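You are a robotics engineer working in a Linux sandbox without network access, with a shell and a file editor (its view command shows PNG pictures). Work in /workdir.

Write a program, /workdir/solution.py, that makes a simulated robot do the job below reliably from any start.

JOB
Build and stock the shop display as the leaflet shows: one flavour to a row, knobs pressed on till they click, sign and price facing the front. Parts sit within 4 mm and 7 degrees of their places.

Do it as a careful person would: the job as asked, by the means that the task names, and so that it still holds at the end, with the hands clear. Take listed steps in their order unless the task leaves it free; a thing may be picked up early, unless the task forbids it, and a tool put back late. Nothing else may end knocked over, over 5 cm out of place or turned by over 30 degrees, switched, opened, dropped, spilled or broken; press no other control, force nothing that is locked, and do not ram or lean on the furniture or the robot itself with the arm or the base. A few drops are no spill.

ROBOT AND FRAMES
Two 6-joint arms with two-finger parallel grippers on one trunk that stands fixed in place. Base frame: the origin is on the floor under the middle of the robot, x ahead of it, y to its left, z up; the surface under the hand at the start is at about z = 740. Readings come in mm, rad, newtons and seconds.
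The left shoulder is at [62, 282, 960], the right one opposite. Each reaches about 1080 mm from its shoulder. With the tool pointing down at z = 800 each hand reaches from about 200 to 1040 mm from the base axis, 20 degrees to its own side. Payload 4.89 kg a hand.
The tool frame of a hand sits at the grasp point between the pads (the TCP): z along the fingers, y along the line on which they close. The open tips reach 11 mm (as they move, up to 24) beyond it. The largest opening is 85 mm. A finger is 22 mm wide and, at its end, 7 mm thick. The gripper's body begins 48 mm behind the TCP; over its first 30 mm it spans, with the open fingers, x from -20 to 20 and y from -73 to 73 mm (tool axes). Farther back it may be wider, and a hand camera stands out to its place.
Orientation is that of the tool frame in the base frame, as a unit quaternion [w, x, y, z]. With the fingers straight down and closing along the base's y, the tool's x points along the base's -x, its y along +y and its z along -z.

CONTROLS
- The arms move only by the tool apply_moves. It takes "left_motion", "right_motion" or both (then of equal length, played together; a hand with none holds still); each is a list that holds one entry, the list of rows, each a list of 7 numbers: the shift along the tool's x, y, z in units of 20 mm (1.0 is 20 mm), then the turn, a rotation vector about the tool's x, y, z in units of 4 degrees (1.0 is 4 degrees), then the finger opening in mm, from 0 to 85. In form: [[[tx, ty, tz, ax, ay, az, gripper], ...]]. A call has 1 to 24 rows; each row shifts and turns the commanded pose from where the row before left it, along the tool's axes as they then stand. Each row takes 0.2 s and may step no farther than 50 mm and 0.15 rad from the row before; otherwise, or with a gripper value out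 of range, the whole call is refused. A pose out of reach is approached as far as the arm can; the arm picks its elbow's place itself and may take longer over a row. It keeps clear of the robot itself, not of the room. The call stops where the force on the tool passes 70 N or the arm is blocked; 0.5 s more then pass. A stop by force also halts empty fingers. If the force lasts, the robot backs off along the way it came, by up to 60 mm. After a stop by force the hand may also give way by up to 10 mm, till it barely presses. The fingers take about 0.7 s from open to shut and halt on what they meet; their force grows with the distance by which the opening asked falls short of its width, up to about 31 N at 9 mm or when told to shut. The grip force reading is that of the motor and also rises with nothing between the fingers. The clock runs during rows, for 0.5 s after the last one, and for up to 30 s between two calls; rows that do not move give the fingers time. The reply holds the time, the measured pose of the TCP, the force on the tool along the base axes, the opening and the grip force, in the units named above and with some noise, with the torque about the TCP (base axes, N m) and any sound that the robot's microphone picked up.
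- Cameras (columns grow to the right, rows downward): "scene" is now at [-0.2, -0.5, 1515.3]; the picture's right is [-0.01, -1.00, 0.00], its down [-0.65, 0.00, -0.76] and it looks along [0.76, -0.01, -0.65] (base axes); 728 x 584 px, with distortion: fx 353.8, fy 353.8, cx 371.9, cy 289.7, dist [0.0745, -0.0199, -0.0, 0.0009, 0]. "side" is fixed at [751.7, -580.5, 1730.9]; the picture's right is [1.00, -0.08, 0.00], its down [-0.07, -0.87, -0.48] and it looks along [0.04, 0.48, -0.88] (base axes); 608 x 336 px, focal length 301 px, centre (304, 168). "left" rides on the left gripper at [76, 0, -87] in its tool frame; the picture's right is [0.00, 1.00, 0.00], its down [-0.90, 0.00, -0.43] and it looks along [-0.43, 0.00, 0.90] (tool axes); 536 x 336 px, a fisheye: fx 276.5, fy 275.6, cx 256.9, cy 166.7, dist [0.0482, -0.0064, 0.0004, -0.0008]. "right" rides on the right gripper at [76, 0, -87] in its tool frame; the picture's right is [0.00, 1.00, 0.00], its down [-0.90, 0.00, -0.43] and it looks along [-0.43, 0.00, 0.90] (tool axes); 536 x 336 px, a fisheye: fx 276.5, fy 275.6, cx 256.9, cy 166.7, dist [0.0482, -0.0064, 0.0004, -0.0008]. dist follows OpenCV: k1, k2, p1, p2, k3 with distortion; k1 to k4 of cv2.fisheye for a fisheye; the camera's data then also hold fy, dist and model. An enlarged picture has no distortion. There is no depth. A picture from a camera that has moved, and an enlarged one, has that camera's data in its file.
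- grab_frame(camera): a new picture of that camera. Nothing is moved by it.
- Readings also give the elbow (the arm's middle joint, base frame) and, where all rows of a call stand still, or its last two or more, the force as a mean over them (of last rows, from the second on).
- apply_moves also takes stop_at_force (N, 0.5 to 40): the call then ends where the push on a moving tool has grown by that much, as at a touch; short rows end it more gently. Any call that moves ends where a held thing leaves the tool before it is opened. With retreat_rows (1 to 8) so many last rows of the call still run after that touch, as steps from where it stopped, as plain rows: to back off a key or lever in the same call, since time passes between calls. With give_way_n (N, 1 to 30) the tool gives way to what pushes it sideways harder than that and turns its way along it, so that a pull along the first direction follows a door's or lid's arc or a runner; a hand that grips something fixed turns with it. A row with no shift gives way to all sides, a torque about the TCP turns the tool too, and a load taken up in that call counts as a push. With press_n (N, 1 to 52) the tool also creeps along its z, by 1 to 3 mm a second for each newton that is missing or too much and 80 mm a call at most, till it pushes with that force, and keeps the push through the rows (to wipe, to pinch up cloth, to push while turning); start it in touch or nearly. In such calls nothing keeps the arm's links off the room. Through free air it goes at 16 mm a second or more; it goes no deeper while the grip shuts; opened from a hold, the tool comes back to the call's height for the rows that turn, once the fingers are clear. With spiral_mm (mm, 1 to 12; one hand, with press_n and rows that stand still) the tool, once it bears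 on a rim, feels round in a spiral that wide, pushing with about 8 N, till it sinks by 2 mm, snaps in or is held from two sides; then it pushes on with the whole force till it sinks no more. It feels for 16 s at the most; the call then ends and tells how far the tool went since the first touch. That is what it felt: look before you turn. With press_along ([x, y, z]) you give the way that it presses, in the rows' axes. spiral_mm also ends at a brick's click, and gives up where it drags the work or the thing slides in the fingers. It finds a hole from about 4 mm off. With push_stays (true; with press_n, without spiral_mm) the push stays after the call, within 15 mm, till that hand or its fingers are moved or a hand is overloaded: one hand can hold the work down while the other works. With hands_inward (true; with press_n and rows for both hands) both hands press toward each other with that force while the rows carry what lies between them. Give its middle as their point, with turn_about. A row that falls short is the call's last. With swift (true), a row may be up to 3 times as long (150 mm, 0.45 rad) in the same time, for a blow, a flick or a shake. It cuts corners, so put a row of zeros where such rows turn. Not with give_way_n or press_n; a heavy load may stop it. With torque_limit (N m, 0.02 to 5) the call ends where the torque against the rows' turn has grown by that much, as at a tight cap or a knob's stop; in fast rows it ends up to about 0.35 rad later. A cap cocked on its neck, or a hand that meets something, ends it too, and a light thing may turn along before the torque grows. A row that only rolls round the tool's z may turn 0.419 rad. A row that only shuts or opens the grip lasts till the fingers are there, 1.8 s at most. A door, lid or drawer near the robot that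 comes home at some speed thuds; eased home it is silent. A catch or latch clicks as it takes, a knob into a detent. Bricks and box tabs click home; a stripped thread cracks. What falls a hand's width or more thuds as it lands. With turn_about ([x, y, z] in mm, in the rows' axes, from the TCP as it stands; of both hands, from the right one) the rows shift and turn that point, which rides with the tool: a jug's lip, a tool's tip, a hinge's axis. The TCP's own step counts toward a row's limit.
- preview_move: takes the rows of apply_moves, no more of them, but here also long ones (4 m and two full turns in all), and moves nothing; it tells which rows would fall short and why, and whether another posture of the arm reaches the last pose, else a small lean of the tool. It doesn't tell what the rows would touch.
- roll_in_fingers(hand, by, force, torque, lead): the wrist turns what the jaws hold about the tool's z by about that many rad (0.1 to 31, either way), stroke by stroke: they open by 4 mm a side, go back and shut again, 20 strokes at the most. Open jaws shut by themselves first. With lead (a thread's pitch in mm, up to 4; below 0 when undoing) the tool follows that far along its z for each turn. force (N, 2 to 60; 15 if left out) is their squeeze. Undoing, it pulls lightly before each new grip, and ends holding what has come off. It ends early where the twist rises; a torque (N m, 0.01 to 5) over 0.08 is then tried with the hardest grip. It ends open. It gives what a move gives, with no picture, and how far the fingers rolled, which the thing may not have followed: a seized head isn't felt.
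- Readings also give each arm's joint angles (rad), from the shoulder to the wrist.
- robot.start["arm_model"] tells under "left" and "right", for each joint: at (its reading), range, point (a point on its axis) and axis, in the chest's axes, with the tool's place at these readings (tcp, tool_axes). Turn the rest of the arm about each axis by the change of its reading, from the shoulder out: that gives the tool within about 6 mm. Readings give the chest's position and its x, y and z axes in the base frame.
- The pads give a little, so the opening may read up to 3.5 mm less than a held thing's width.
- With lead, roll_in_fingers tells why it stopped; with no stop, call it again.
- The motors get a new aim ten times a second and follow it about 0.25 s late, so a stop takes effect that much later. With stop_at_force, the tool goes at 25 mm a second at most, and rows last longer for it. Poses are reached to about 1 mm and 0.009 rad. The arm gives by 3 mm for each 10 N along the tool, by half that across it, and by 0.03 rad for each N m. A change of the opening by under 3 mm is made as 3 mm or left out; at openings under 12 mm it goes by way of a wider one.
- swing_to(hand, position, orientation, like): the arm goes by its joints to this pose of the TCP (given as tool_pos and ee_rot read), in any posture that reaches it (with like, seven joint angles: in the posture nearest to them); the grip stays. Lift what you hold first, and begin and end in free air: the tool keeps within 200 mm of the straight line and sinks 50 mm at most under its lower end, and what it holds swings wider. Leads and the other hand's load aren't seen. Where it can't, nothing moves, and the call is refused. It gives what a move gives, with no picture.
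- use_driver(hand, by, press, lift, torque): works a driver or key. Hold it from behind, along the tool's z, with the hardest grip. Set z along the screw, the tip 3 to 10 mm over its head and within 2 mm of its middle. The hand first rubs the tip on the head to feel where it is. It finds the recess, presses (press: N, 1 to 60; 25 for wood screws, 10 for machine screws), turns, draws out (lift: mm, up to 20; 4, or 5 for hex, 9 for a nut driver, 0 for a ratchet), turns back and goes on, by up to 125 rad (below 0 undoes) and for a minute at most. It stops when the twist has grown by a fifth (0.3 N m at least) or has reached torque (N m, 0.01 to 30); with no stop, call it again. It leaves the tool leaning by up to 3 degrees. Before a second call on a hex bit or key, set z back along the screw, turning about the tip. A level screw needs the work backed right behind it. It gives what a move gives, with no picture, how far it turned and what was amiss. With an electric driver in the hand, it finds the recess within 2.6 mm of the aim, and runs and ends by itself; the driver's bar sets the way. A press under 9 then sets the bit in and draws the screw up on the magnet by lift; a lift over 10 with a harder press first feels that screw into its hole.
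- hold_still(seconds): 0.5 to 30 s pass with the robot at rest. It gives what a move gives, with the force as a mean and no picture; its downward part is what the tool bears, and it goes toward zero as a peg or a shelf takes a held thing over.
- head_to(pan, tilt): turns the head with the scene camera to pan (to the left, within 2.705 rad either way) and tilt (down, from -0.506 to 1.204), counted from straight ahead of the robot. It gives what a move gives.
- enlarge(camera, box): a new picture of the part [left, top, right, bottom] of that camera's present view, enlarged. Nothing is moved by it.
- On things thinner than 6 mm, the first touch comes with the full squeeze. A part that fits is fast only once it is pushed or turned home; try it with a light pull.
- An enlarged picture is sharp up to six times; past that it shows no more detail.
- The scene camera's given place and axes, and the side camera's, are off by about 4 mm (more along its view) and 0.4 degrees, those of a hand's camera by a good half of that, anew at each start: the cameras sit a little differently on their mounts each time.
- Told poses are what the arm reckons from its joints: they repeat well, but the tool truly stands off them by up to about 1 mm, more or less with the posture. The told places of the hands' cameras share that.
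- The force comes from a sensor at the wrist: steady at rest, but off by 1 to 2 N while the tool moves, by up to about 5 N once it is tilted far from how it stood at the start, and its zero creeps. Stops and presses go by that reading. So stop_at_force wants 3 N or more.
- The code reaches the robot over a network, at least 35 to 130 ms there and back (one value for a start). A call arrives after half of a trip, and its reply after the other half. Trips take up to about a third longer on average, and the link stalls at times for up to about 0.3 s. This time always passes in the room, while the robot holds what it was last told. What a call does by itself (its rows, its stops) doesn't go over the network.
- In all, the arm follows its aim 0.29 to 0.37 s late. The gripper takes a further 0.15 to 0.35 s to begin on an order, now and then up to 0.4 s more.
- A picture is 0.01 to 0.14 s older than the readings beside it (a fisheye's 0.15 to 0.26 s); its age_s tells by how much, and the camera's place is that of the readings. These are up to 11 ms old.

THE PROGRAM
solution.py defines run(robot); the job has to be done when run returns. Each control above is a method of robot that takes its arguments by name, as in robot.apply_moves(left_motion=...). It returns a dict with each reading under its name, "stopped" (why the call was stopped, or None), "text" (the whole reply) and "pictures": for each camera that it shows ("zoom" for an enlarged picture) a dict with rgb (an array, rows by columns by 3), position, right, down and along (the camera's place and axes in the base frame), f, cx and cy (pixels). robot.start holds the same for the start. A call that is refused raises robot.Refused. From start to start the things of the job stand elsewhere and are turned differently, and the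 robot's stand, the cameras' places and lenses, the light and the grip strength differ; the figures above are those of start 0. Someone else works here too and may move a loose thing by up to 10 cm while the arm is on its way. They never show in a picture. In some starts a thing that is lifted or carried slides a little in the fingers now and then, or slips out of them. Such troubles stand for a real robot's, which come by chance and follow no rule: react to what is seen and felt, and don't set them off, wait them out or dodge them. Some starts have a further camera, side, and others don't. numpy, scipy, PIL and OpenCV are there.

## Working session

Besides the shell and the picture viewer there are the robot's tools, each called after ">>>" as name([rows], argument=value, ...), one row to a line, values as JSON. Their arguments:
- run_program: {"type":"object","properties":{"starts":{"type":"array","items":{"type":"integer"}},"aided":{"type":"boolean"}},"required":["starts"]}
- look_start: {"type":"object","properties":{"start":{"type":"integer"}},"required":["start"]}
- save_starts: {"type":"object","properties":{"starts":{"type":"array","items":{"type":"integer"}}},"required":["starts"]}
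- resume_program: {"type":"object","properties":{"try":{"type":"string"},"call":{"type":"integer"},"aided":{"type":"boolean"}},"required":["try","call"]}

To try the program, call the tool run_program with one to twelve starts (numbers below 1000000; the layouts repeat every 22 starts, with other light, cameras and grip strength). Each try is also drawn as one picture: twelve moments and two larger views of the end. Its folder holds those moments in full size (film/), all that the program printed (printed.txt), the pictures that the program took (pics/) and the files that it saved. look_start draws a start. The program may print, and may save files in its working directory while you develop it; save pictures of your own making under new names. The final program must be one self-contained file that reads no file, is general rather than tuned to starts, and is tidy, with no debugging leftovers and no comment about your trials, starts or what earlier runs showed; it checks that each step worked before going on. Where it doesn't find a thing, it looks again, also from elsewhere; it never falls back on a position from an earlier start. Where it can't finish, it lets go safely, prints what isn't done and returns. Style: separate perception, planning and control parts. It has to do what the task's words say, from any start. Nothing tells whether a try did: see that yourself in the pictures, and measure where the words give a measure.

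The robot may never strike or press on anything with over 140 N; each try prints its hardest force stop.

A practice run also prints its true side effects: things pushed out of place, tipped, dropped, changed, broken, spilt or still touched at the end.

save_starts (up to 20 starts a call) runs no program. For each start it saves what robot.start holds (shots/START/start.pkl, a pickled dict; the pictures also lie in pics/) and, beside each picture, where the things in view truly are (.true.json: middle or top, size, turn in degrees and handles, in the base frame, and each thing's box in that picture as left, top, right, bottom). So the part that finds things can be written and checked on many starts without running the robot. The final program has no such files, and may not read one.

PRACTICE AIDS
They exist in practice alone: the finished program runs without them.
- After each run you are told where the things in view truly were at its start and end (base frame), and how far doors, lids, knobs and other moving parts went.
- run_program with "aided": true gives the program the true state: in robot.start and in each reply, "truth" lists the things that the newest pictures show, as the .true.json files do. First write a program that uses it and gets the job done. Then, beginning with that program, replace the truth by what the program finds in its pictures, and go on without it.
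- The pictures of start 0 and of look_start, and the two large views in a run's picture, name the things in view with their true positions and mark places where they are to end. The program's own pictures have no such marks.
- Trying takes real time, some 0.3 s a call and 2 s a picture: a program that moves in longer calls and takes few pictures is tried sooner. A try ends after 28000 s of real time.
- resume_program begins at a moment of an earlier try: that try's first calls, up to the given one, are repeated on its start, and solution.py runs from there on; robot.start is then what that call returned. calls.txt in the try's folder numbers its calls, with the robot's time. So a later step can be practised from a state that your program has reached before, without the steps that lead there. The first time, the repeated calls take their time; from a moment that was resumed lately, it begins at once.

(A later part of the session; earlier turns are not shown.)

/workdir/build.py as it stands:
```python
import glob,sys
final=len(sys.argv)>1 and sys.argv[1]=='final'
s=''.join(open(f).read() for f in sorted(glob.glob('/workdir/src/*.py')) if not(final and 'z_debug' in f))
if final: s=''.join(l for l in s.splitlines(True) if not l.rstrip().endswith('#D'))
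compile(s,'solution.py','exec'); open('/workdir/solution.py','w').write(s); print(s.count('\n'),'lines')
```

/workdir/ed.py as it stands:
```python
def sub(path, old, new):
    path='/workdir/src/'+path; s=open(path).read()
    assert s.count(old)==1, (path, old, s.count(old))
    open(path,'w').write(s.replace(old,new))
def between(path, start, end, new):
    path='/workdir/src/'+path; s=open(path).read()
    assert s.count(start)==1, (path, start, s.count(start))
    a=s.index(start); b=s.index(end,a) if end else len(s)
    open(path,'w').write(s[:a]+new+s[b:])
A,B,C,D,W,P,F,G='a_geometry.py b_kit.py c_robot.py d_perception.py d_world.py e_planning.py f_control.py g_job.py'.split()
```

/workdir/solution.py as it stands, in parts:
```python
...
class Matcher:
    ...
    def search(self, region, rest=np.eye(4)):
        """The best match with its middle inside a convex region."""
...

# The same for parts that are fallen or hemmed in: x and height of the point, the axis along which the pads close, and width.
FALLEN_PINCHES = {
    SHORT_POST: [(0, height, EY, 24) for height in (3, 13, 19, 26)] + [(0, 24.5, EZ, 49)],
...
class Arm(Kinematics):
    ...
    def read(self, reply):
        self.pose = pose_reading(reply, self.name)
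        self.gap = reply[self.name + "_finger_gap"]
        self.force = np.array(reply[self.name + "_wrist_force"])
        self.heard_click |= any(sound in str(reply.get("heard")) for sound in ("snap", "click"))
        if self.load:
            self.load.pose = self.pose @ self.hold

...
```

```bash
cd /workdir && cat src/d_perception.py | sed -n 1,300p
```

```text
# ======================================================================================
# Perception: colours
# ======================================================================================

# Logs of red over green, of blue over green and of brightness, each relative to the table.
PALETTE = {"table": (0.0, 0.0, -0.1), "white": (0.15, -0.15, 0.2), "print": (0.13, -0.45, 0.1),
           "wood": (0.31, -0.41, -0.05), "yellow": (0.35, -1.15, 0.0), "orange": (0.71, -0.85, -0.15),
           "red": (1.02, -0.23, -0.35), "brown": (0.48, -0.38, -0.7), "green": (0.11, -0.51, -0.88),
           "blue": (-0.15, 0.37, -0.55), "black": (0.16, -0.12, -0.9)}
SHADED = {"white": "table", "orange": "brown", "red": "brown", "brown": "black", "green": "black", "blue": "black"}
COLOUR_SPREAD = np.array([0.06, 0.1, 0.35], np.float32)


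def colour_features(rgb):
    red, green, blue = np.moveaxis(cv2.GaussianBlur(rgb.astype(np.float32), (0, 0), 0.7) + 8, -1, 0)
    return np.log(np.stack([red / green, blue / green, red + green + blue], -1))


def table_tone(features, known=None):
    """The table's colour in a picture: near a known tone or, for a start, that of the bluest large patch."""
    pixels = features[::3, ::3].reshape(-1, 3)
    if known is None:
        lit = pixels[pixels[:, 2] > np.median(pixels[:, 2]) - 0.4]
        known = np.median(lit[np.argsort(lit[:, 0] - lit[:, 1])[:len(lit) // 6]], 0)
    alike = (length((pixels - known)[:, :2]) < 0.06) & (pixels[:, 2] > known[2] - 0.7)
    return np.median(pixels[alike], 0) if alike.mean() > 0.08 else known


class View:
    """A picture without distortion, with the camera's pose and the solids in the way."""

    def __init__(self, camera, rgb, pose, focal, centre, blockers=(), tone=None):
        self.camera, self.rgb, self.pose = camera, rgb, pose
        self.focal, self.centre = focal, np.asarray(centre, float)
        self.blockers = blockers
        self.features = colour_features(rgb)
        self.tone = table_tone(self.features, tone)

    @property
    def eye(self):
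        return self.pose[:3, 3]

    @cached_property
    def chances(self):
        """For each colour of the palette, how likely each pixel is to have it."""
        relative = (self.features - self.tone) / COLOUR_SPREAD
        fits = {}
        for name, colour in PALETTE.items():
            gap = relative - np.float32(colour) / COLOUR_SPREAD
            fits[name] = (1 + np.einsum("ijk,ijk->ij", gap, gap) / 4) ** -4
        total = sum(fits.values())
        return {name: fit / total for name, fit in fits.items()}

    @cached_property
    def smooth(self):
        return cv2.GaussianBlur(self.rgb.astype(np.float32), (0, 0), 0.8)

    def chance(self, colours, leniency=0.0):
        """How likely each pixel is to have one of the colours or, leniently, their shaded look."""
        shades = {SHADED.get(colour, colour) for colour in colours} - set(colours) if leniency else ()
        return (sum(self.chances[colour] for colour in colours)
                + leniency * sum(self.chances[shade] for shade in shades))

    def project(self, points):
        local = (points - self.eye) @ self.pose[:3, :3]
        return local[..., :2] * self.focal / np.maximum(local[..., 2:], 1.0) + self.centre

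    def rays(self, pixels):
        return np.c_[(pixels - self.centre) / self.focal, np.ones(len(pixels))] @ self.pose[:3, :3].T

    def on_level(self, pixels, height):
        rays = self.rays(pixels)
        return self.eye + rays * (height - self.eye[2]) / np.minimum(rays[:, 2:], -0.05)

    def shows(self, pixels, margin=0):
        height, width = self.rgb.shape[:2]
        return np.all((pixels >= margin) & (pixels < np.array([width, height]) - 1 - margin), -1)

    def hull(self, *point_sets):
        """Mask of the pixels inside the outline of any of the sets of points."""
        mask = np.zeros(self.rgb.shape[:2], np.uint8)
        for points in point_sets:
            if ((points - self.eye) @ self.pose[:3, 2]).min() > 5:
                cv2.fillConvexPoly(mask, cv2.convexHull(np.round(self.project(points)).astype(np.int32)), 1)
        return mask > 0

    def outline(self, solids, grow=0.0):
        return self.hull(*[solid.grown(grow).corners() for solid in solids])

    def accounted_for(self, thing):
        """Mask of the pixels where a thing is expected and its colours show."""
        kind = thing.kind
        mask = self.outline(thing.solids(), 2.5)
        if mask.any() and not kind.contents:
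            colours = {colour for solid in (kind.solids[0], *kind.labels) for colour in solid.colours}
            mask &= (self.chance(colours, 0.5) > 0.25) | self.outline(thing.solids()[1:] * (kind is not LEAFLET), 1.5)
        return mask


def stitch(views):
    """One view from several enlargements of the same camera's present view."""
    focal = min(view.focal for view in views)
    spans = [(np.array([[0, 0], view.rgb.shape[1::-1]]) - view.centre) * focal / view.focal for view in views]
    low, high = np.min(spans, (0, 1)), np.max(spans, (0, 1))
    size = tuple(int(side) for side in high - low)
    canvas = np.zeros(size[::-1] + (3,), np.uint8)
    for view in views:
        scale = focal / view.focal
        warp = np.c_[np.eye(2) * scale, -low - view.centre * scale]
        cv2.warpAffine(view.rgb, warp, size, canvas, cv2.INTER_LINEAR, cv2.BORDER_TRANSPARENT)
    first = views[0]
    return View(first.camera, canvas, first.pose, focal, -low, first.blockers, first.tone)


def find_table(view):
    """Corners of the table top, from the largest patch of its colour."""
    mask = (view.chances["table"] > 0.6) & ~view.outline(view.blockers, 15)
    mask = cv2.morphologyEx(mask.astype(np.uint8), cv2.MORPH_OPEN, np.ones((5, 5), np.uint8))
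    contour = max(cv2.findContours(mask, cv2.RETR_EXTERNAL, cv2.CHAIN_APPROX_NONE)[0], key=cv2.contourArea)
    points = view.on_level(contour[:, 0], TABLE)[:, :2]
    return cv2.boxPoints(cv2.minAreaRect(points.astype(np.float32))).astype(float)


def inside_by(polygon, points):
    """How far each point lies inside a convex polygon."""
    sides = unit(np.roll(polygon, -1, 0) - polygon)
    normals = np.c_[-sides[:, 1], sides[:, 0]]
    normals *= np.sign(dot(normals, polygon.mean(0) - polygon))[:, None]
    return (points[..., :2] @ normals.T - dot(normals, polygon)).min(-1)


# ======================================================================================
# Perception: finding parts by their colours
# ======================================================================================

def surface_samples(solid, count, random):
    """Points spread over a solid's faces, a little in from their edges, and their normals."""
    half = solid.half
    inner = np.maximum(half - 1.5 - max(solid.fillets) / 2, 0.5 * half)
    areas = np.array([half[1] * half[2], half[0] * half[2], half[0] * half[1]])
    axes = random.choice(3, count, p=areas / areas.sum())
    normals = np.eye(3)[axes] * random.choice((-1, 1), (count, 1))
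    points = random.uniform(-1, 1, (count, 3))
    if solid.round:
        outward = unit(random.normal(size=(count, 3)) * (1, 1, 0))
        points[:, :2] = outward[:, :2] * np.sqrt(random.uniform(size=(count, 1)))
        normals = np.where(axes[:, None] < 2, outward, normals)
        points[axes < 2, :2] = 0
    else:
        points *= 1 - np.abs(normals)
    points = np.where(np.abs(normals) == 1, 0, points) * inner + normals * half
    return transform(solid.pose, points), normals @ solid.pose[:3, :3].T


def palettes_of(kind):
    return sorted({solid.colours for solid in (*kind.solids, *kind.labels, *kind.contents) if solid.colours})


@lru_cache(maxsize=None)
def pattern_of(kind, upright):
    """Points on a kind's surface with their normals, and the palette to expect at each."""
    random = np.random.default_rng(0)
    coloured = [solid for solid in (*kind.solids, *(() if upright else kind.contents)) if solid.colours]
    shares = np.array([np.sqrt(solid.half @ np.roll(solid.half, 1)) for solid in coloured])
    palettes, rows = palettes_of(kind), []
    for solid, share in zip(coloured, shares / shares.sum()):
        points, normals = surface_samples(solid, int(500 * share), random)
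        layers = np.full(len(points), palettes.index(solid.colours))
        for label in kind.labels:
            layers[label.distance(points) < 0.05] = palettes.index(label.colours)
        neighbours = coloured if solid in kind.contents else kind.solids
        exposed = [other.distance(points) > 0.5 for other in neighbours if other is not solid]
        sunk = points - normals * (1 - np.abs(normals[:, 2:])) * min(2.0, 0.25 * solid.half.min())
        rows.append(np.c_[sunk, normals, layers][np.all(exposed + [layers >= 0], 0)])
    rows = random.permutation(np.vstack(rows))
    return rows[:, :3], rows[:, 3:6], rows[:, 6].astype(int)


@dataclass
class Match:
    """A pose, how well the colours bear it out (-1 to 1), and the share of the thing in view."""
    pose: np.ndarray
    score: float
    share: float

    @property
    def good(self):
        return self.share > 0.4 and self.score > max(0.25, 0.42 * self.share)


class Matcher:
    """Rates poses of one kind by the colours in a view, but for covered pixels and places behind screens."""

    def __init__(self, view, kind, covered, screens=()):
        self.view, self.kind, self.screens = view, kind, screens
        unknown = covered | (view.rgb.max(-1) == 0)
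        votes = [np.where(unknown, 0, 2 * view.chance(colours, 0.35) - 1) for colours in palettes_of(kind)]
        self.votes = np.pad(np.array(votes, np.float32), ((0, 0), (1, 1), (1, 1)))
        self.main_colour = (view.chance(kind.solids[0].colours) > 0.6) & ~unknown

    def rate(self, poses, count=None):
        """For each pose: votes for it less those against, votes cast, and votes possible."""
        points, normals, layers = (part[:count] for part in pattern_of(self.kind, poses[0, 2, 2] > 0.8))
        points, normals = transform(poses, points), normals @ np.swapaxes(poses[:, :3, :3], 1, 2)
        weights = np.maximum(dot(normals, unit(self.view.eye - points)) - 0.1, 0)
        limits = np.array(self.votes.shape[:0:-1]) - 1
        pixels = np.clip(self.view.project(points) + 1.5, 0, limits).astype(int)
        votes = self.votes[layers, pixels[..., 1], pixels[..., 0]]
        return dot(weights, votes), dot(weights, votes != 0), weights.sum(1) + 1e-6

    def promising(self, points, radius):
        """Whether enough of the kind's main colour shows around each point."""
        sums = cv2.integral(self.main_colour.astype(np.uint8))
        scale = self.view.focal / length(points - self.view.eye)
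        pixels, limits = self.view.project(points), self.main_colour.shape[::-1]
        (left, top), (right, bottom) = (np.clip(pixels + side * radius * scale[:, None], 0, limits).astype(int).T
                                        for side in (-1, 1))
        found = sums[bottom, right] + sums[top, left] - sums[top, right] - sums[bottom, left]
        return found / scale ** 2 > 0.5 * np.prod(np.sort(self.kind.solids[0].half)[::2])

    def best_of(self, spots, rest, keep):
        """The best few rows of x, y and yaw, sifted with more and more of the pattern."""
        for count in (16, 60, None):
            scores = np.concatenate([self.rate(resting(part, rest), count)[0]
                                     for part in np.array_split(spots, len(spots) // 20000 + 1)])
            order = np.argsort(-scores)[:max(len(spots) // 12, 150) if count else keep]
            spots = spots[order]
        return spots

    def polish(self, spot, rest, step, yaw_step):
        for scale in (1, 1, 0.5, 0.5, 0.25, 0.25):
            offsets = lattice((-step, 0, step), (-step, 0, step), np.unique((-yaw_step, 0, yaw_step)))
            spots = spot + offsets * scale
            scores = self.rate(resting(spots, rest))[0]
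            spot = spots[scores > scores.max() - 0.3].mean(0)
        return spot

    def search(self, region, rest=np.eye(4)):
        """The best match with its middle inside a convex region."""
        size = np.ptp(transform(rest, self.kind.corners), axis=0)
        period = self.kind.period if rest[2, 2] ** 2 > 0.9 else 2 * np.pi
        step = np.clip(np.sqrt(size[0] * size[1]) / 9, 4, 16)
        yaw_step = min(1.6 * step / size[:2].max(), 0.3) if period else 0
        xs, ys = (np.arange(low, high, step) for low, high in zip(region.min(0), region.max(0)))
        places = lattice(xs, ys)
        middles = np.c_[places, np.full(len(places), TABLE + transform(rest, self.kind.middle)[2])]
        fallen = rest[2, 2] < 0.5  # then the main colour may be turned away
        worthwhile = self.promising(middles, 0.6 * size.max()) | fallen
        screened = hidden(self.screens, self.view.eye, middles, 8.0)
        places = places[(inside_by(region, places) > 0) & worthwhile & ~screened]
        if not len(places):
            return Match(None, -1.0, 0.0)
        yaws = np.arange(0, period, yaw_step) if period else np.zeros(1)
        spots = np.c_[np.repeat(places, len(yaws), 0), np.tile(yaws, len(places))]
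        spots = self.best_of(spots, rest, 5)
        if period > np.pi:
            spots = np.vstack([spots, spots + (0, 0, np.pi)])
        poses = resting(np.array([self.polish(spot, rest, step / 2, yaw_step / 2) for spot in spots]), rest)
        return self.judge(poses[np.argmax(self.rate(poses)[0])])

    def near(self, pose):
        """The best match within a few mm of a pose."""
        rest = rest_of(pose)
        spot = self.polish(np.r_[pose[:2, 3], 0], rest, 3.0, 4 / self.kind.size.max() if self.kind.period else 0.0)
        return self.judge(resting(spot[None], rest)[0])

    def judge(self, pose):
        net, cast, possible = np.ravel(self.rate(pose[None]))
        return Match(pose, net / possible, cast / possible)


def mark_shows(views, thing):
    """Up to 1 where the views show a thing's mark where its pose has it, down to -1 where they don't."""
    mark, total = thing.kind.mark, 0.0
    for view in views if mark else ():
        marked, plain = (sample(view.smooth, view.project(transform(thing.pose, points))[None])[0].mean(0) + 4
                         for points in (mark.points, mark.plain))
        total += mark.facing(thing.pose, view.eye) * np.clip(10 * np.log(marked / plain) @ mark.contrast - 1, -1, 1)
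    return total / len(views)


def appearance(matchers, pose):
    """How well the colours in several views bear out a pose, from -1 to 1; one half where nothing of it shows."""
    matches = [matcher.judge(pose) for matcher in matchers]
    return (sum(match.score for match in matches) + 0.1) / (sum(match.share for match in matches) + 0.2)


def tumble(matchers, pose):
    """The pose near a given one, at any height and tilt, that the colours in several views bear out best."""
    random, middle = np.random.default_rng(0), matchers[0].kind.middle
    doubt = np.r_[np.full(3, 7.0), np.full(3, min(0.3, 22 / matchers[0].kind.size.max()))]
    for scale in (1, 0.8, 0.6, 0.4, 0.25):
        steps = random.normal(size=(300, 6)) * doubt * scale
        frame = make_pose(transform(pose, middle))
        poses = frame @ small_motion(np.vstack([np.zeros(6), steps])) @ inverse(frame) @ pose
        rates = np.array([matcher.rate(poses, 150) for matcher in matchers])
        best = np.argsort(-(rates[:, 0] / rates[:, 2]).sum(0)[1:])[:15]
        pose = frame @ small_motion(steps[best].mean(0)) @ inverse(frame) @ pose
```

```bash
cd /workdir && cat src/d_perception.py | sed -n 300,560p; cat src/f_control.py
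```

```text
        pose = frame @ small_motion(steps[best].mean(0)) @ inverse(frame) @ pose
    return pose


def pocket_likeness(views, rims):
    """For each pose, how much the views show the rim of a pocket there: wood that is darker within; up to 1."""
    total = 0.0
    for view in views:
        inner, outer = (view.project(transform(rims, radius * ring(16))) for radius in (21, 27.5))
        darker = sample(view.features[..., 2], outer) - sample(view.features[..., 2], inner)
        total += (np.clip(10 * darker, -1, 1) * sample(view.chances["wood"], outer)).mean(1)
    return total / len(views)


def find_pockets(views, point):
    """The rims of the pockets around a point, at any height and tilt, the clearest first."""
    spots, found, pockets = lattice(*(point[:2, None] + np.arange(-150, 151, 4)), [0]), [], []
    tilts = np.vstack([np.zeros(3), 0.32 * ring(6), 0.62 * ring(12), 0.9 * ring(16)])
    for height, tilt in itertools.product(range(12, 115, 6), tilts):
        rims = resting(spots, raised(turn(tilt), height))
        scores = pocket_likeness(views, rims)
        found += zip(scores[scores > 0.55], rims[scores > 0.55])
    for _, rim in sorted(found, key=lambda option: -option[0]):
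        if len(pockets) < 12 and all(length((rim - other)[:3, 3] * (1, 1, 0.5)) > 25 for other in pockets):
            pockets.append(rim)
    return pockets


def shelves_by_pockets(views, point):
    """Poses for a shelf from pairs of pockets, the likeliest first.  These show even where wood lies on wood."""
    poses, row = [], np.array([shift(x, 0, SHELF_HEIGHT) for x in POCKET_XS])
    for middle, outer in itertools.permutations(find_pockets(views, point), 2):
        along = (outer - middle)[:3, 3]
        if abs(length(along) - POCKET_XS[-1]) < 9:
            along, across = unit(along), unit(np.cross((outer + middle)[:3, 2], along))
            poses.append(make_pose(middle[:3, 3], np.c_[along, across, np.cross(along, across)]) @ inverse(row[1]))
    return sorted(poses, key=lambda pose: -pocket_likeness(views, pose @ row).sum())


# ======================================================================================
# Perception: exact poses from edges
# ======================================================================================

SWELL_DOUBT = 0.6  # pixels by which blur may make all outlines look larger or smaller


def edge_rows(solid, step):
    """Points along a solid's edges, each edge being a tube as thick as its fillet.

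    A row holds the point on the tube's axis, the tangent, the normals of the two faces
    that meet there, the tube's radius and the widths of the two faces.
    """
    half, rows = solid.half, []

    def add(points, tangents, first, second, radius, widths=(1e3, 1e3)):
        rows.append(np.column_stack((*np.broadcast_arrays(points, tangents, first, second),
                                     np.tile((radius, *widths), (len(points), 1)))))

    if solid.round:
        outward = ring(max(12, int(2 * np.pi * half[0] / step)))
        for end, fillet in zip((-EZ, EZ), solid.fillets):
            add(outward * (half[0] - fillet) + end * (half[2] - fillet), np.cross(EZ, outward),
                outward, end, fillet)
        axis = spread(half[2] - max(solid.fillets) - 1, step)[:, None] * EZ
        for tangent in (EZ, -EZ):
            add(axis, tangent, 0.0, 0.0, half[0])
    else:
        fillet = solid.fillets[0]
        for axis in range(3):
            tangent, across, up = np.roll(np.eye(3), -axis, 0)
            along = spread(half[axis] - 1.5, step)[:, None] * tangent
            for first, second in itertools.product((across, -across), (up, -up)):
                add(along + (first + second) * (half - fillet), tangent, first, second, fillet,
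                    (2 * half @ up, 2 * half @ across))
    rows = np.vstack(rows)
    rows[:, 3:12] = (rows[:, 3:12].reshape(-1, 3) @ solid.pose[:3, :3].T).reshape(-1, 9)
    rows[:, :3] = transform(solid.pose, rows[:, :3])
    return rows


@lru_cache(maxsize=None)
def edges_of(kind):
    """Edge rows of a kind: for each solid, and for the rim of each hollow."""
    step = np.clip(kind.size.max() / 40, 0.8, 4)
    flush = tuple(label.colours[0] for label in kind.labels if label.half[0] == kind.solids[0].half[0])
    groups = [(edge_rows(solid, step), solid.colours + flush * (solid is kind.solids[0]), False)
              for solid in kind.solids]
    for hollow in kind.hollows:
        rows = edge_rows(hollow, step)
        on_top = np.maximum(rows[:, 8], rows[:, 11]) > 0.9
        groups.append((rows[on_top], hollow.colours, True))
    return groups


def visible_edges(rows, rim, eye):
    """Edge points seen from the eye, their normals across the line of sight, and which are outlines."""
    points, tangents, first, second = rows[:, :12].reshape(-1, 4, 3).transpose(1, 0, 2)
    toward = unit(eye - points)
    normals = unit(np.cross(tangents, toward))
    mantle = length(first) < 0.5
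    facing = np.stack([dot(first, toward), dot(second, toward)])
    if rim:
        sides = np.where(first[:, 2:] > 0.9, second, first)
        return points, -normals * np.sign(dot(normals, sides))[:, None], toward[:, 2] > 0.2, np.zeros_like(mantle)
    crease = facing.min(0) > 0.1
    outline = mantle | (facing.prod(0) < 0)
    lit = np.where((facing[0] > facing[1])[:, None], first, second)
    normals *= np.where(mantle | (dot(normals, np.where(crease[:, None], lit, first + second)) > 0), 1, -1)[:, None]
    sine = np.where(mantle, rows[:, 12] / length(np.cross(eye - points, tangents)), 0)[:, None]
    normals = normals * np.sqrt(1 - np.minimum(sine, 1) ** 2) + np.cross(normals, tangents) * sine
    bulge = np.where(crease[:, None], unit(first + second), normals)
    end_on = (np.abs(dot(tangents, toward)) > 0.985) | (sine[:, 0] > 0.8)
    apparent = facing * rows[:, 13:].T
    sliver = np.any((apparent > 0.7) & (apparent < 3.5), 0)  # its two edges could be mistaken for each other
    usable = (outline | (crease & (rows[:, 12] < 1.2))) & ~end_on & ~sliver
    return points + bulge * rows[:, 12:13], normals, usable, outline


def sample(image, pixels):
    return cv2.remap(image, pixels.astype(np.float32), None, cv2.INTER_LINEAR, borderMode=cv2.BORDER_REPLICATE)


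def seek_edges(view, points, normals, outline, colours, rim, reach):
    """How far along its normal each edge point is seen, in mm, the size of a pixel, and a weight."""
    pixels = view.project(points)
    across = view.project(points + 0.1 * normals) - pixels
    sideways = view.project(points + 0.1 * np.cross(normals, unit(points - view.eye))) - pixels
    direction = unit(sideways)[:, ::-1] * (1, -1)
    direction *= np.sign(dot(direction, across))[:, None]
    pixel_size = 0.1 / dot(direction, across)
    step = np.maximum(reach / pixel_size, 2.5) / 16
    steps = np.arange(-17, 18)
    line = pixels[:, None] + (step[:, None] * steps)[..., None] * direction[:, None]
    nudge = (np.maximum(step, 0.8)[:, None] * direction)[:, None]
    change = sample(view.smooth, line + nudge) - sample(view.smooth, line - nudge)
    contrast = np.maximum(-change.sum(-1) / 1.7, 0) if rim else length(change)
    merit = np.sqrt(contrast) * (1 - 0.6 * (steps / 17) ** 2)
    if colours:
        chance, aside = view.chance(colours, 0.6), (2.5 * direction)[:, None]
        within, beyond = sample(chance, line - aside), sample(chance, line + aside)
        merit *= (0.1 + within) * np.where(outline[:, None], 1 - 0.6 * beyond, 0.3 + 0.7 * beyond)
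    peaks = (contrast[:, 1:-1] >= contrast[:, :-2]) & (contrast[:, 1:-1] > contrast[:, 2:])
    merit = merit[:, 1:-1] * peaks
    best, index = merit.argmax(1) + 1, np.arange(len(points))
    before, peak, after = (contrast[index, best + k] for k in (-1, 0, 1))
    between = np.clip(0.5 * (after - before) / np.maximum(2 * peak - before - after, 1e-6), -0.5, 0.5)
    weight = np.clip(merit.max(1) / 2.5 - 0.3, 0, 1)
    return (steps[best] + between) * step * pixel_size, pixel_size, weight


def measure_edges(view, thing, others, reach):
    """Rows of point, normal, offset, pixel size and weight for a thing's edges that are in view."""
    eye, found = transform(inverse(thing.pose), view.eye), []
    for part, (rows, _, rim) in enumerate(edges_of(thing.kind)):
        points, normals, usable, outline = visible_edges(rows, rim, eye)
        siblings = [solid for k, solid in enumerate(thing.kind.solids) if solid.colours and k != part]
        siblings += thing.kind.contents * (part == 0 and not thing.upright)
        usable &= ~hidden(siblings, eye, points + 1.5 * unit(eye - points), -0.3)
        points, normals = transform(thing.pose, points), normals @ thing.pose[:3, :3].T
        usable &= view.shows(view.project(points), 5)
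        found.append(np.c_[points, normals, outline, np.full(len(points), part)][usable])
    found = np.vstack(found)
    probes = found[:, :3] + 1.5 * unit(view.eye - found[:, :3])
    found = found[~(hidden(others, view.eye, probes, 0.3) | hidden(view.blockers, view.eye, probes, 1.0))]
    result = [np.zeros((0, 10))]
    for part, (_, colours, rim) in enumerate(edges_of(thing.kind)):
        rows = found[found[:, 7] == part]
        if len(rows):
            seen = seek_edges(view, rows[:, :3], rows[:, 3:6], rows[:, 6] > 0, colours, rim, reach)
            result.append(np.column_stack((rows[:, :6],) + seen + (rows[:, 7],)))
    return np.vstack(result)


def sensitivity(frame, points, normals):
    """How far each point moves along its normal with a small motion of a frame."""
    points, normals = transform(inverse(frame), points), normals @ frame[:3, :3]
    return np.c_[normals, np.cross(points, normals)]


@dataclass(eq=False)
class Unknown:
    """Things that move as one, and how far they may be off along and about a frame's axes."""
    things: list
    frame: np.ndarray
    doubt: tuple
    agreement: float = 0.0
    count: int = 0

    @property
    def borne_out(self):
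        return self.count >= 20 and self.agreement > 0.45

    def move(self, step):
        motion = self.frame @ small_motion(step) @ inverse(self.frame)
        for thing in self.things:
            thing.pose = motion @ thing.pose
        self.frame = motion @ self.frame


def fit_edges(views, unknowns, things, reach=5.0, cameras=None):
    """Moves the unknowns till their edges lie on those in the views.

    The things are all that may stand in the way.  cameras gives, by name, the doubt in
    the mounting of each camera that is to be fitted as well.
    """
    cameras = cameras or {}
    doubts = np.r_[np.ravel([unknown.doubt for unknown in unknowns] + list(cameras.values())), SWELL_DOUBT]
    columns = {key: slice(6 * k, 6 * k + 6) for k, key in enumerate(list(unknowns) + list(cameras))}
    total = np.zeros(len(doubts))
    for reach in np.maximum(reach * np.array([1, 0.8, 0.55, 0.35, 0.22, 0.15, 0.15]), 0.7):
        blocks = []
        for unknown in unknowns:
            agreeing = []
            for view in views:
                rows = np.vstack([measure_edges(view, thing, opaque_solids(things, thing), reach)
                                  for thing in unknown.things])
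                offsets, pixel_sizes, weights = rows[:, 6:9].T
                slopes = np.zeros((len(rows), len(doubts)))
                slopes[:, columns[unknown]] = sensitivity(unknown.frame, rows[:, :3], rows[:, 3:6])
                if view.camera in cameras:
                    slopes[:, columns[view.camera]] = -sensitivity(view.pose, rows[:, :3], rows[:, 3:6])
                slopes[:, -1] = pixel_sizes
                noise = np.hypot(0.4 * pixel_sizes, 0.12)
                trust = weights / noise ** 2 * min(1.0, 40 / max(weights.sum(), 1))
                blocks.append(np.c_[slopes, offsets, trust, np.maximum(1.5 * noise, 0.2 * reach)])
                agreeing.append((np.abs(offsets) < 3 * noise) & (weights > 0.2))
            agreeing = np.concatenate(agreeing)
            unknown.count, unknown.agreement = len(agreeing), agreeing.sum() / max(len(agreeing), 1)
        step = robust_step(np.vstack(blocks), doubts, total)
        total[:-1] += step[:-1]
        for unknown in unknowns:
            unknown.move(step[columns[unknown]])
        for view in views:
            if view.camera in cameras:
                view.pose = view.pose @ small_motion(step[columns[view.camera]])


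def opaque_solids(things, but):
    return [solid for thing in things if thing is not but for solid in thing.solids() if solid.colours]


def robust_step(rows, doubts, so_far):
    """Least squares step for rows of slopes, offset, trust and scale, with outliers played down."""
    slopes, (offsets, trust, scales) = rows[:, :-3], rows[:, -3:].T
    step = np.zeros(len(doubts))
    for widening in (4, 2, 1, 1):
        weights = trust / (1 + ((offsets - slopes @ step) / (widening * scales)) ** 2)
        step = np.linalg.solve(slopes.T @ (slopes * weights[:, None]) + np.diag(doubts ** -2.0),
                               slopes.T @ (weights * offsets) - so_far / doubts ** 2)
    return step


# ======================================================================================
# Control: the arms
# ======================================================================================

class Trouble(Exception):
    """A step did not go as it should."""


def pose_reading(reply, name):
    rotation = Rotation.from_quat(np.roll(reply[name + "_ee_rot"], -1))
    return make_pose(reply[name + "_tool_pos"], rotation.as_matrix())


class Arm(Kinematics):
    """Drives one arm and keeps its commanded pose, its readings and what it holds."""

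    def __init__(self, robot, name):
        super().__init__(name, robot.start)
        self.robot = robot
        self.load = self.hold = self.firm_hold = self.load_width = None
        self.heard_click = False
        self.read(robot.start)
        self.command, self.opening = self.pose, FULL_OPENING

    def read(self, reply):
        self.pose = pose_reading(reply, self.name)
        self.gap = reply[self.name + "_finger_gap"]
        self.force = np.array(reply[self.name + "_wrist_force"])
        self.heard_click |= any(sound in str(reply.get("heard")) for sound in ("snap", "click"))
        if self.load:
            self.load.pose = self.pose @ self.hold

    def solids(self):
        return self.outline(self.pose, min(self.gap, FULL_OPENING))

    def play(self, poses, rest=0, **options):
        """Commands the poses, a row each, and then some rows at rest; returns the last reply."""
        poses = list(poses)
        poses += (poses[-1:] or [self.command]) * rest
        for first in range(0, len(poses), 24):
            batch = poses[first:first + 24]
            steps = inverse(np.array([self.command] + batch[:-1])) @ np.array(batch)
            rows = np.c_[steps[:, :3, 3] / 20, rotvec_of(steps) / (4 * DEG), np.full(len(batch), self.opening)]
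            reply = self.robot.apply_moves(**{self.name + "_motion": [rows.tolist()]}, **options)
            self.read(reply)
            self.command = self.pose if reply["stopped"] or "press_n" in options else batch[-1]
            trace(self, reply, options)  #D
            if self.load and (abs(self.gap - self.load_width) > 4 or "left the tool" in str(reply["stopped"])):
                raise Trouble(f"the {self.load.kind.name} slipped in the fingers")
            if reply["stopped"]:
                break
        error = inverse(self.command) @ self.pose
        if rest > 1 and length(self.force) < 6 and (length(error[:3, 3]) > 3 or length(rotvec_of(error)) > 0.02):
            note("adrift", error[:3, 3], rotvec_of(error) / DEG)  #D
            self.command = self.pose  # at rest in free air the hand is where the robot's own aim is
        return reply

    def travel(self, waypoints):
        """Goes through free air along the waypoints, easing in and out."""
        fine = np.vstack([self.coordinates(self.command), along_path(waypoints, 3.0, 0.009)])
        picks, speed = [0], 0
        while picks[-1] < len(fine) - 1:
            left = len(fine) - 1 - picks[-1]
            speed = min(speed + 4, 13, int(np.sqrt(6 * left)) + 1, left)
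            picks.append(picks[-1] + speed)
        reply = self.play(tool_poses(fine[picks[1:]]), rest=2)
        if reply["stopped"]:
            raise Trouble(f"the {self.name} arm stopped: {reply['stopped']}")

    def glide(self, motion, step, rest=0, **options):
        """Moves the commanded pose by a small motion, given in the base frame, in rows of a given length."""
        start, end = self.command, motion @ self.command
        rotvec, way = rotvec_of(motion), (end - start)[:3, 3]
        count = int(max(length(way) / step, length(rotvec) / 0.04)) + 1
        poses = [shift(*way * part) @ turn(rotvec * part, start[:3, 3]) @ start
                 for part in np.arange(1, count + 1) / count]
        return self.play(poses, rest, **options)

    def settle(self, goal, marks=((0, 0, 15),), tolerance=0.4, tries=5):
        """Brings marks that ride with the tool to where they are at the goal, going by the readings."""
        marks, wanted = np.array(marks, float), transform(goal, marks)
        for attempt in range(tries):
            error = length(transform(self.pose, marks) - wanted).max()
            if error < tolerance * (1 + 0.25 * attempt):
                break
            motion = goal @ inverse(self.pose)
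            if attempt:
                middle = transform(self.pose, marks).mean(0)
                rotvec = rotvec_of(motion) * 0.7 * (len(marks) > 1)
                motion = shift(*0.7 * (wanted.mean(0) - middle)) @ turn(rotvec, middle)
            reply = self.glide(motion, 10.0, rest=1)
            if reply["stopped"]:
                raise Trouble(f"the {self.name} arm stopped: {reply['stopped']}")
        note("settle", attempt, (transform(self.pose, marks) - wanted).ravel())  #D

    def rise(self, height, step=12.0):
        level = self.command[2, 3] + height
        for _ in range(2):
            if abs(level - self.command[2, 3]) > 3:
                self.glide(shift(z=level - self.command[2, 3]), step, rest=2)

    def feel_down(self, depth, force, step=2.5):
        """Goes straight down, but no farther than to a touch; tells whether it touched."""
        return bool(self.glide(shift(z=-depth), step, rest=2, stop_at_force=force)["stopped"])

    def press_down(self, force, **options):
        return self.play([], rest=8, press_n=force, press_along=(-self.pose[2, :3]).tolist(), **options)

    def set_fingers(self, opening):
        opening, before = float(np.clip(opening, 0, FULL_OPENING)), self.opening
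        self.opening = opening
        if opening != before:
            self.play([], rest=3)

    def take(self, thing, hold):
        self.load, self.hold, self.firm_hold, self.load_width = thing, hold, hold, self.gap
        thing.pose = self.pose @ hold

    def let_go(self, opening):
        self.load = None
        self.set_fingers(opening)
```

```bash
cd /workdir && cat > exp/tidy.py <<'EOF'
import ast,re,collections
s=open('/workdir/solution.py').read()
for i,l in enumerate(s.splitlines(),1):
    if len(l)>120: print('long',i,len(l),l[:70])
    if l.rstrip()!=l: print('trailing',i)
    if re.search(r'\b(note|trace|snapshot|delta|start_notes|open)\(',l): print('debug?',i,l.strip()[:80])
    if re.search(r'#.*\b(run|trial|start \d|tried|layout)\b',l): print('comment?',i,l.strip()[:110])
t=ast.parse(s)
words=collections.Counter(re.findall(r'[A-Za-z_]\w*',s))
for n in ast.walk(t):
    if isinstance(n,(ast.FunctionDef,ast.ClassDef)) and words[n.name]<2 and n.name not in('run',): print('unused def',n.name)
    if isinstance(n,ast.Name) and isinstance(n.ctx,ast.Store) and words[n.id]<2: print('unused name',n.id,n.lineno)
    if isinstance(n,ast.Attribute) and isinstance(n.ctx,ast.Store) and words[n.attr]<2: print('unused attr',n.attr,n.lineno)
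    if isinstance(n,ast.FunctionDef):
        loads={x.id for x in ast.walk(n) if isinstance(x,ast.Name) and isinstance(x.ctx,ast.Load)}
        stores={x.id for x in ast.walk(n) if isinstance(x,ast.Name) and isinstance(x.ctx,ast.Store)}
        args={a.arg for a in n.args.args+n.args.kwonlyargs}
        u=(stores|args)-loads-{'_','self'}
        if u: print('unused local',n.name,u)
EOF
python3 build.py final && python3 exp/tidy.py
```

```text
2760 lines
long 1604 125 # The same for parts that are fallen or hemmed in: x and height of the
comment? 1839 self.tried = []  # each arm and grip tried since a part was last taken
```

```bash
cd /workdir && python3 - <<'EOF'
from ed import *
sub(P,"# The same for parts that are fallen or hemmed in: x and height of the point, the axis along which the pads close, and width.",
 "# The same for parts that are fallen or hemmed in: x and height of the point, the axis along\n# which the pads close, and width.")
EOF
python3 build.py final && python3 exp/tidy.py; cp solution.py /workdir/final_v1.py
```

```text
2761 lines
comment? 1840 self.tried = []  # each arm and grip tried since a part was last taken
```

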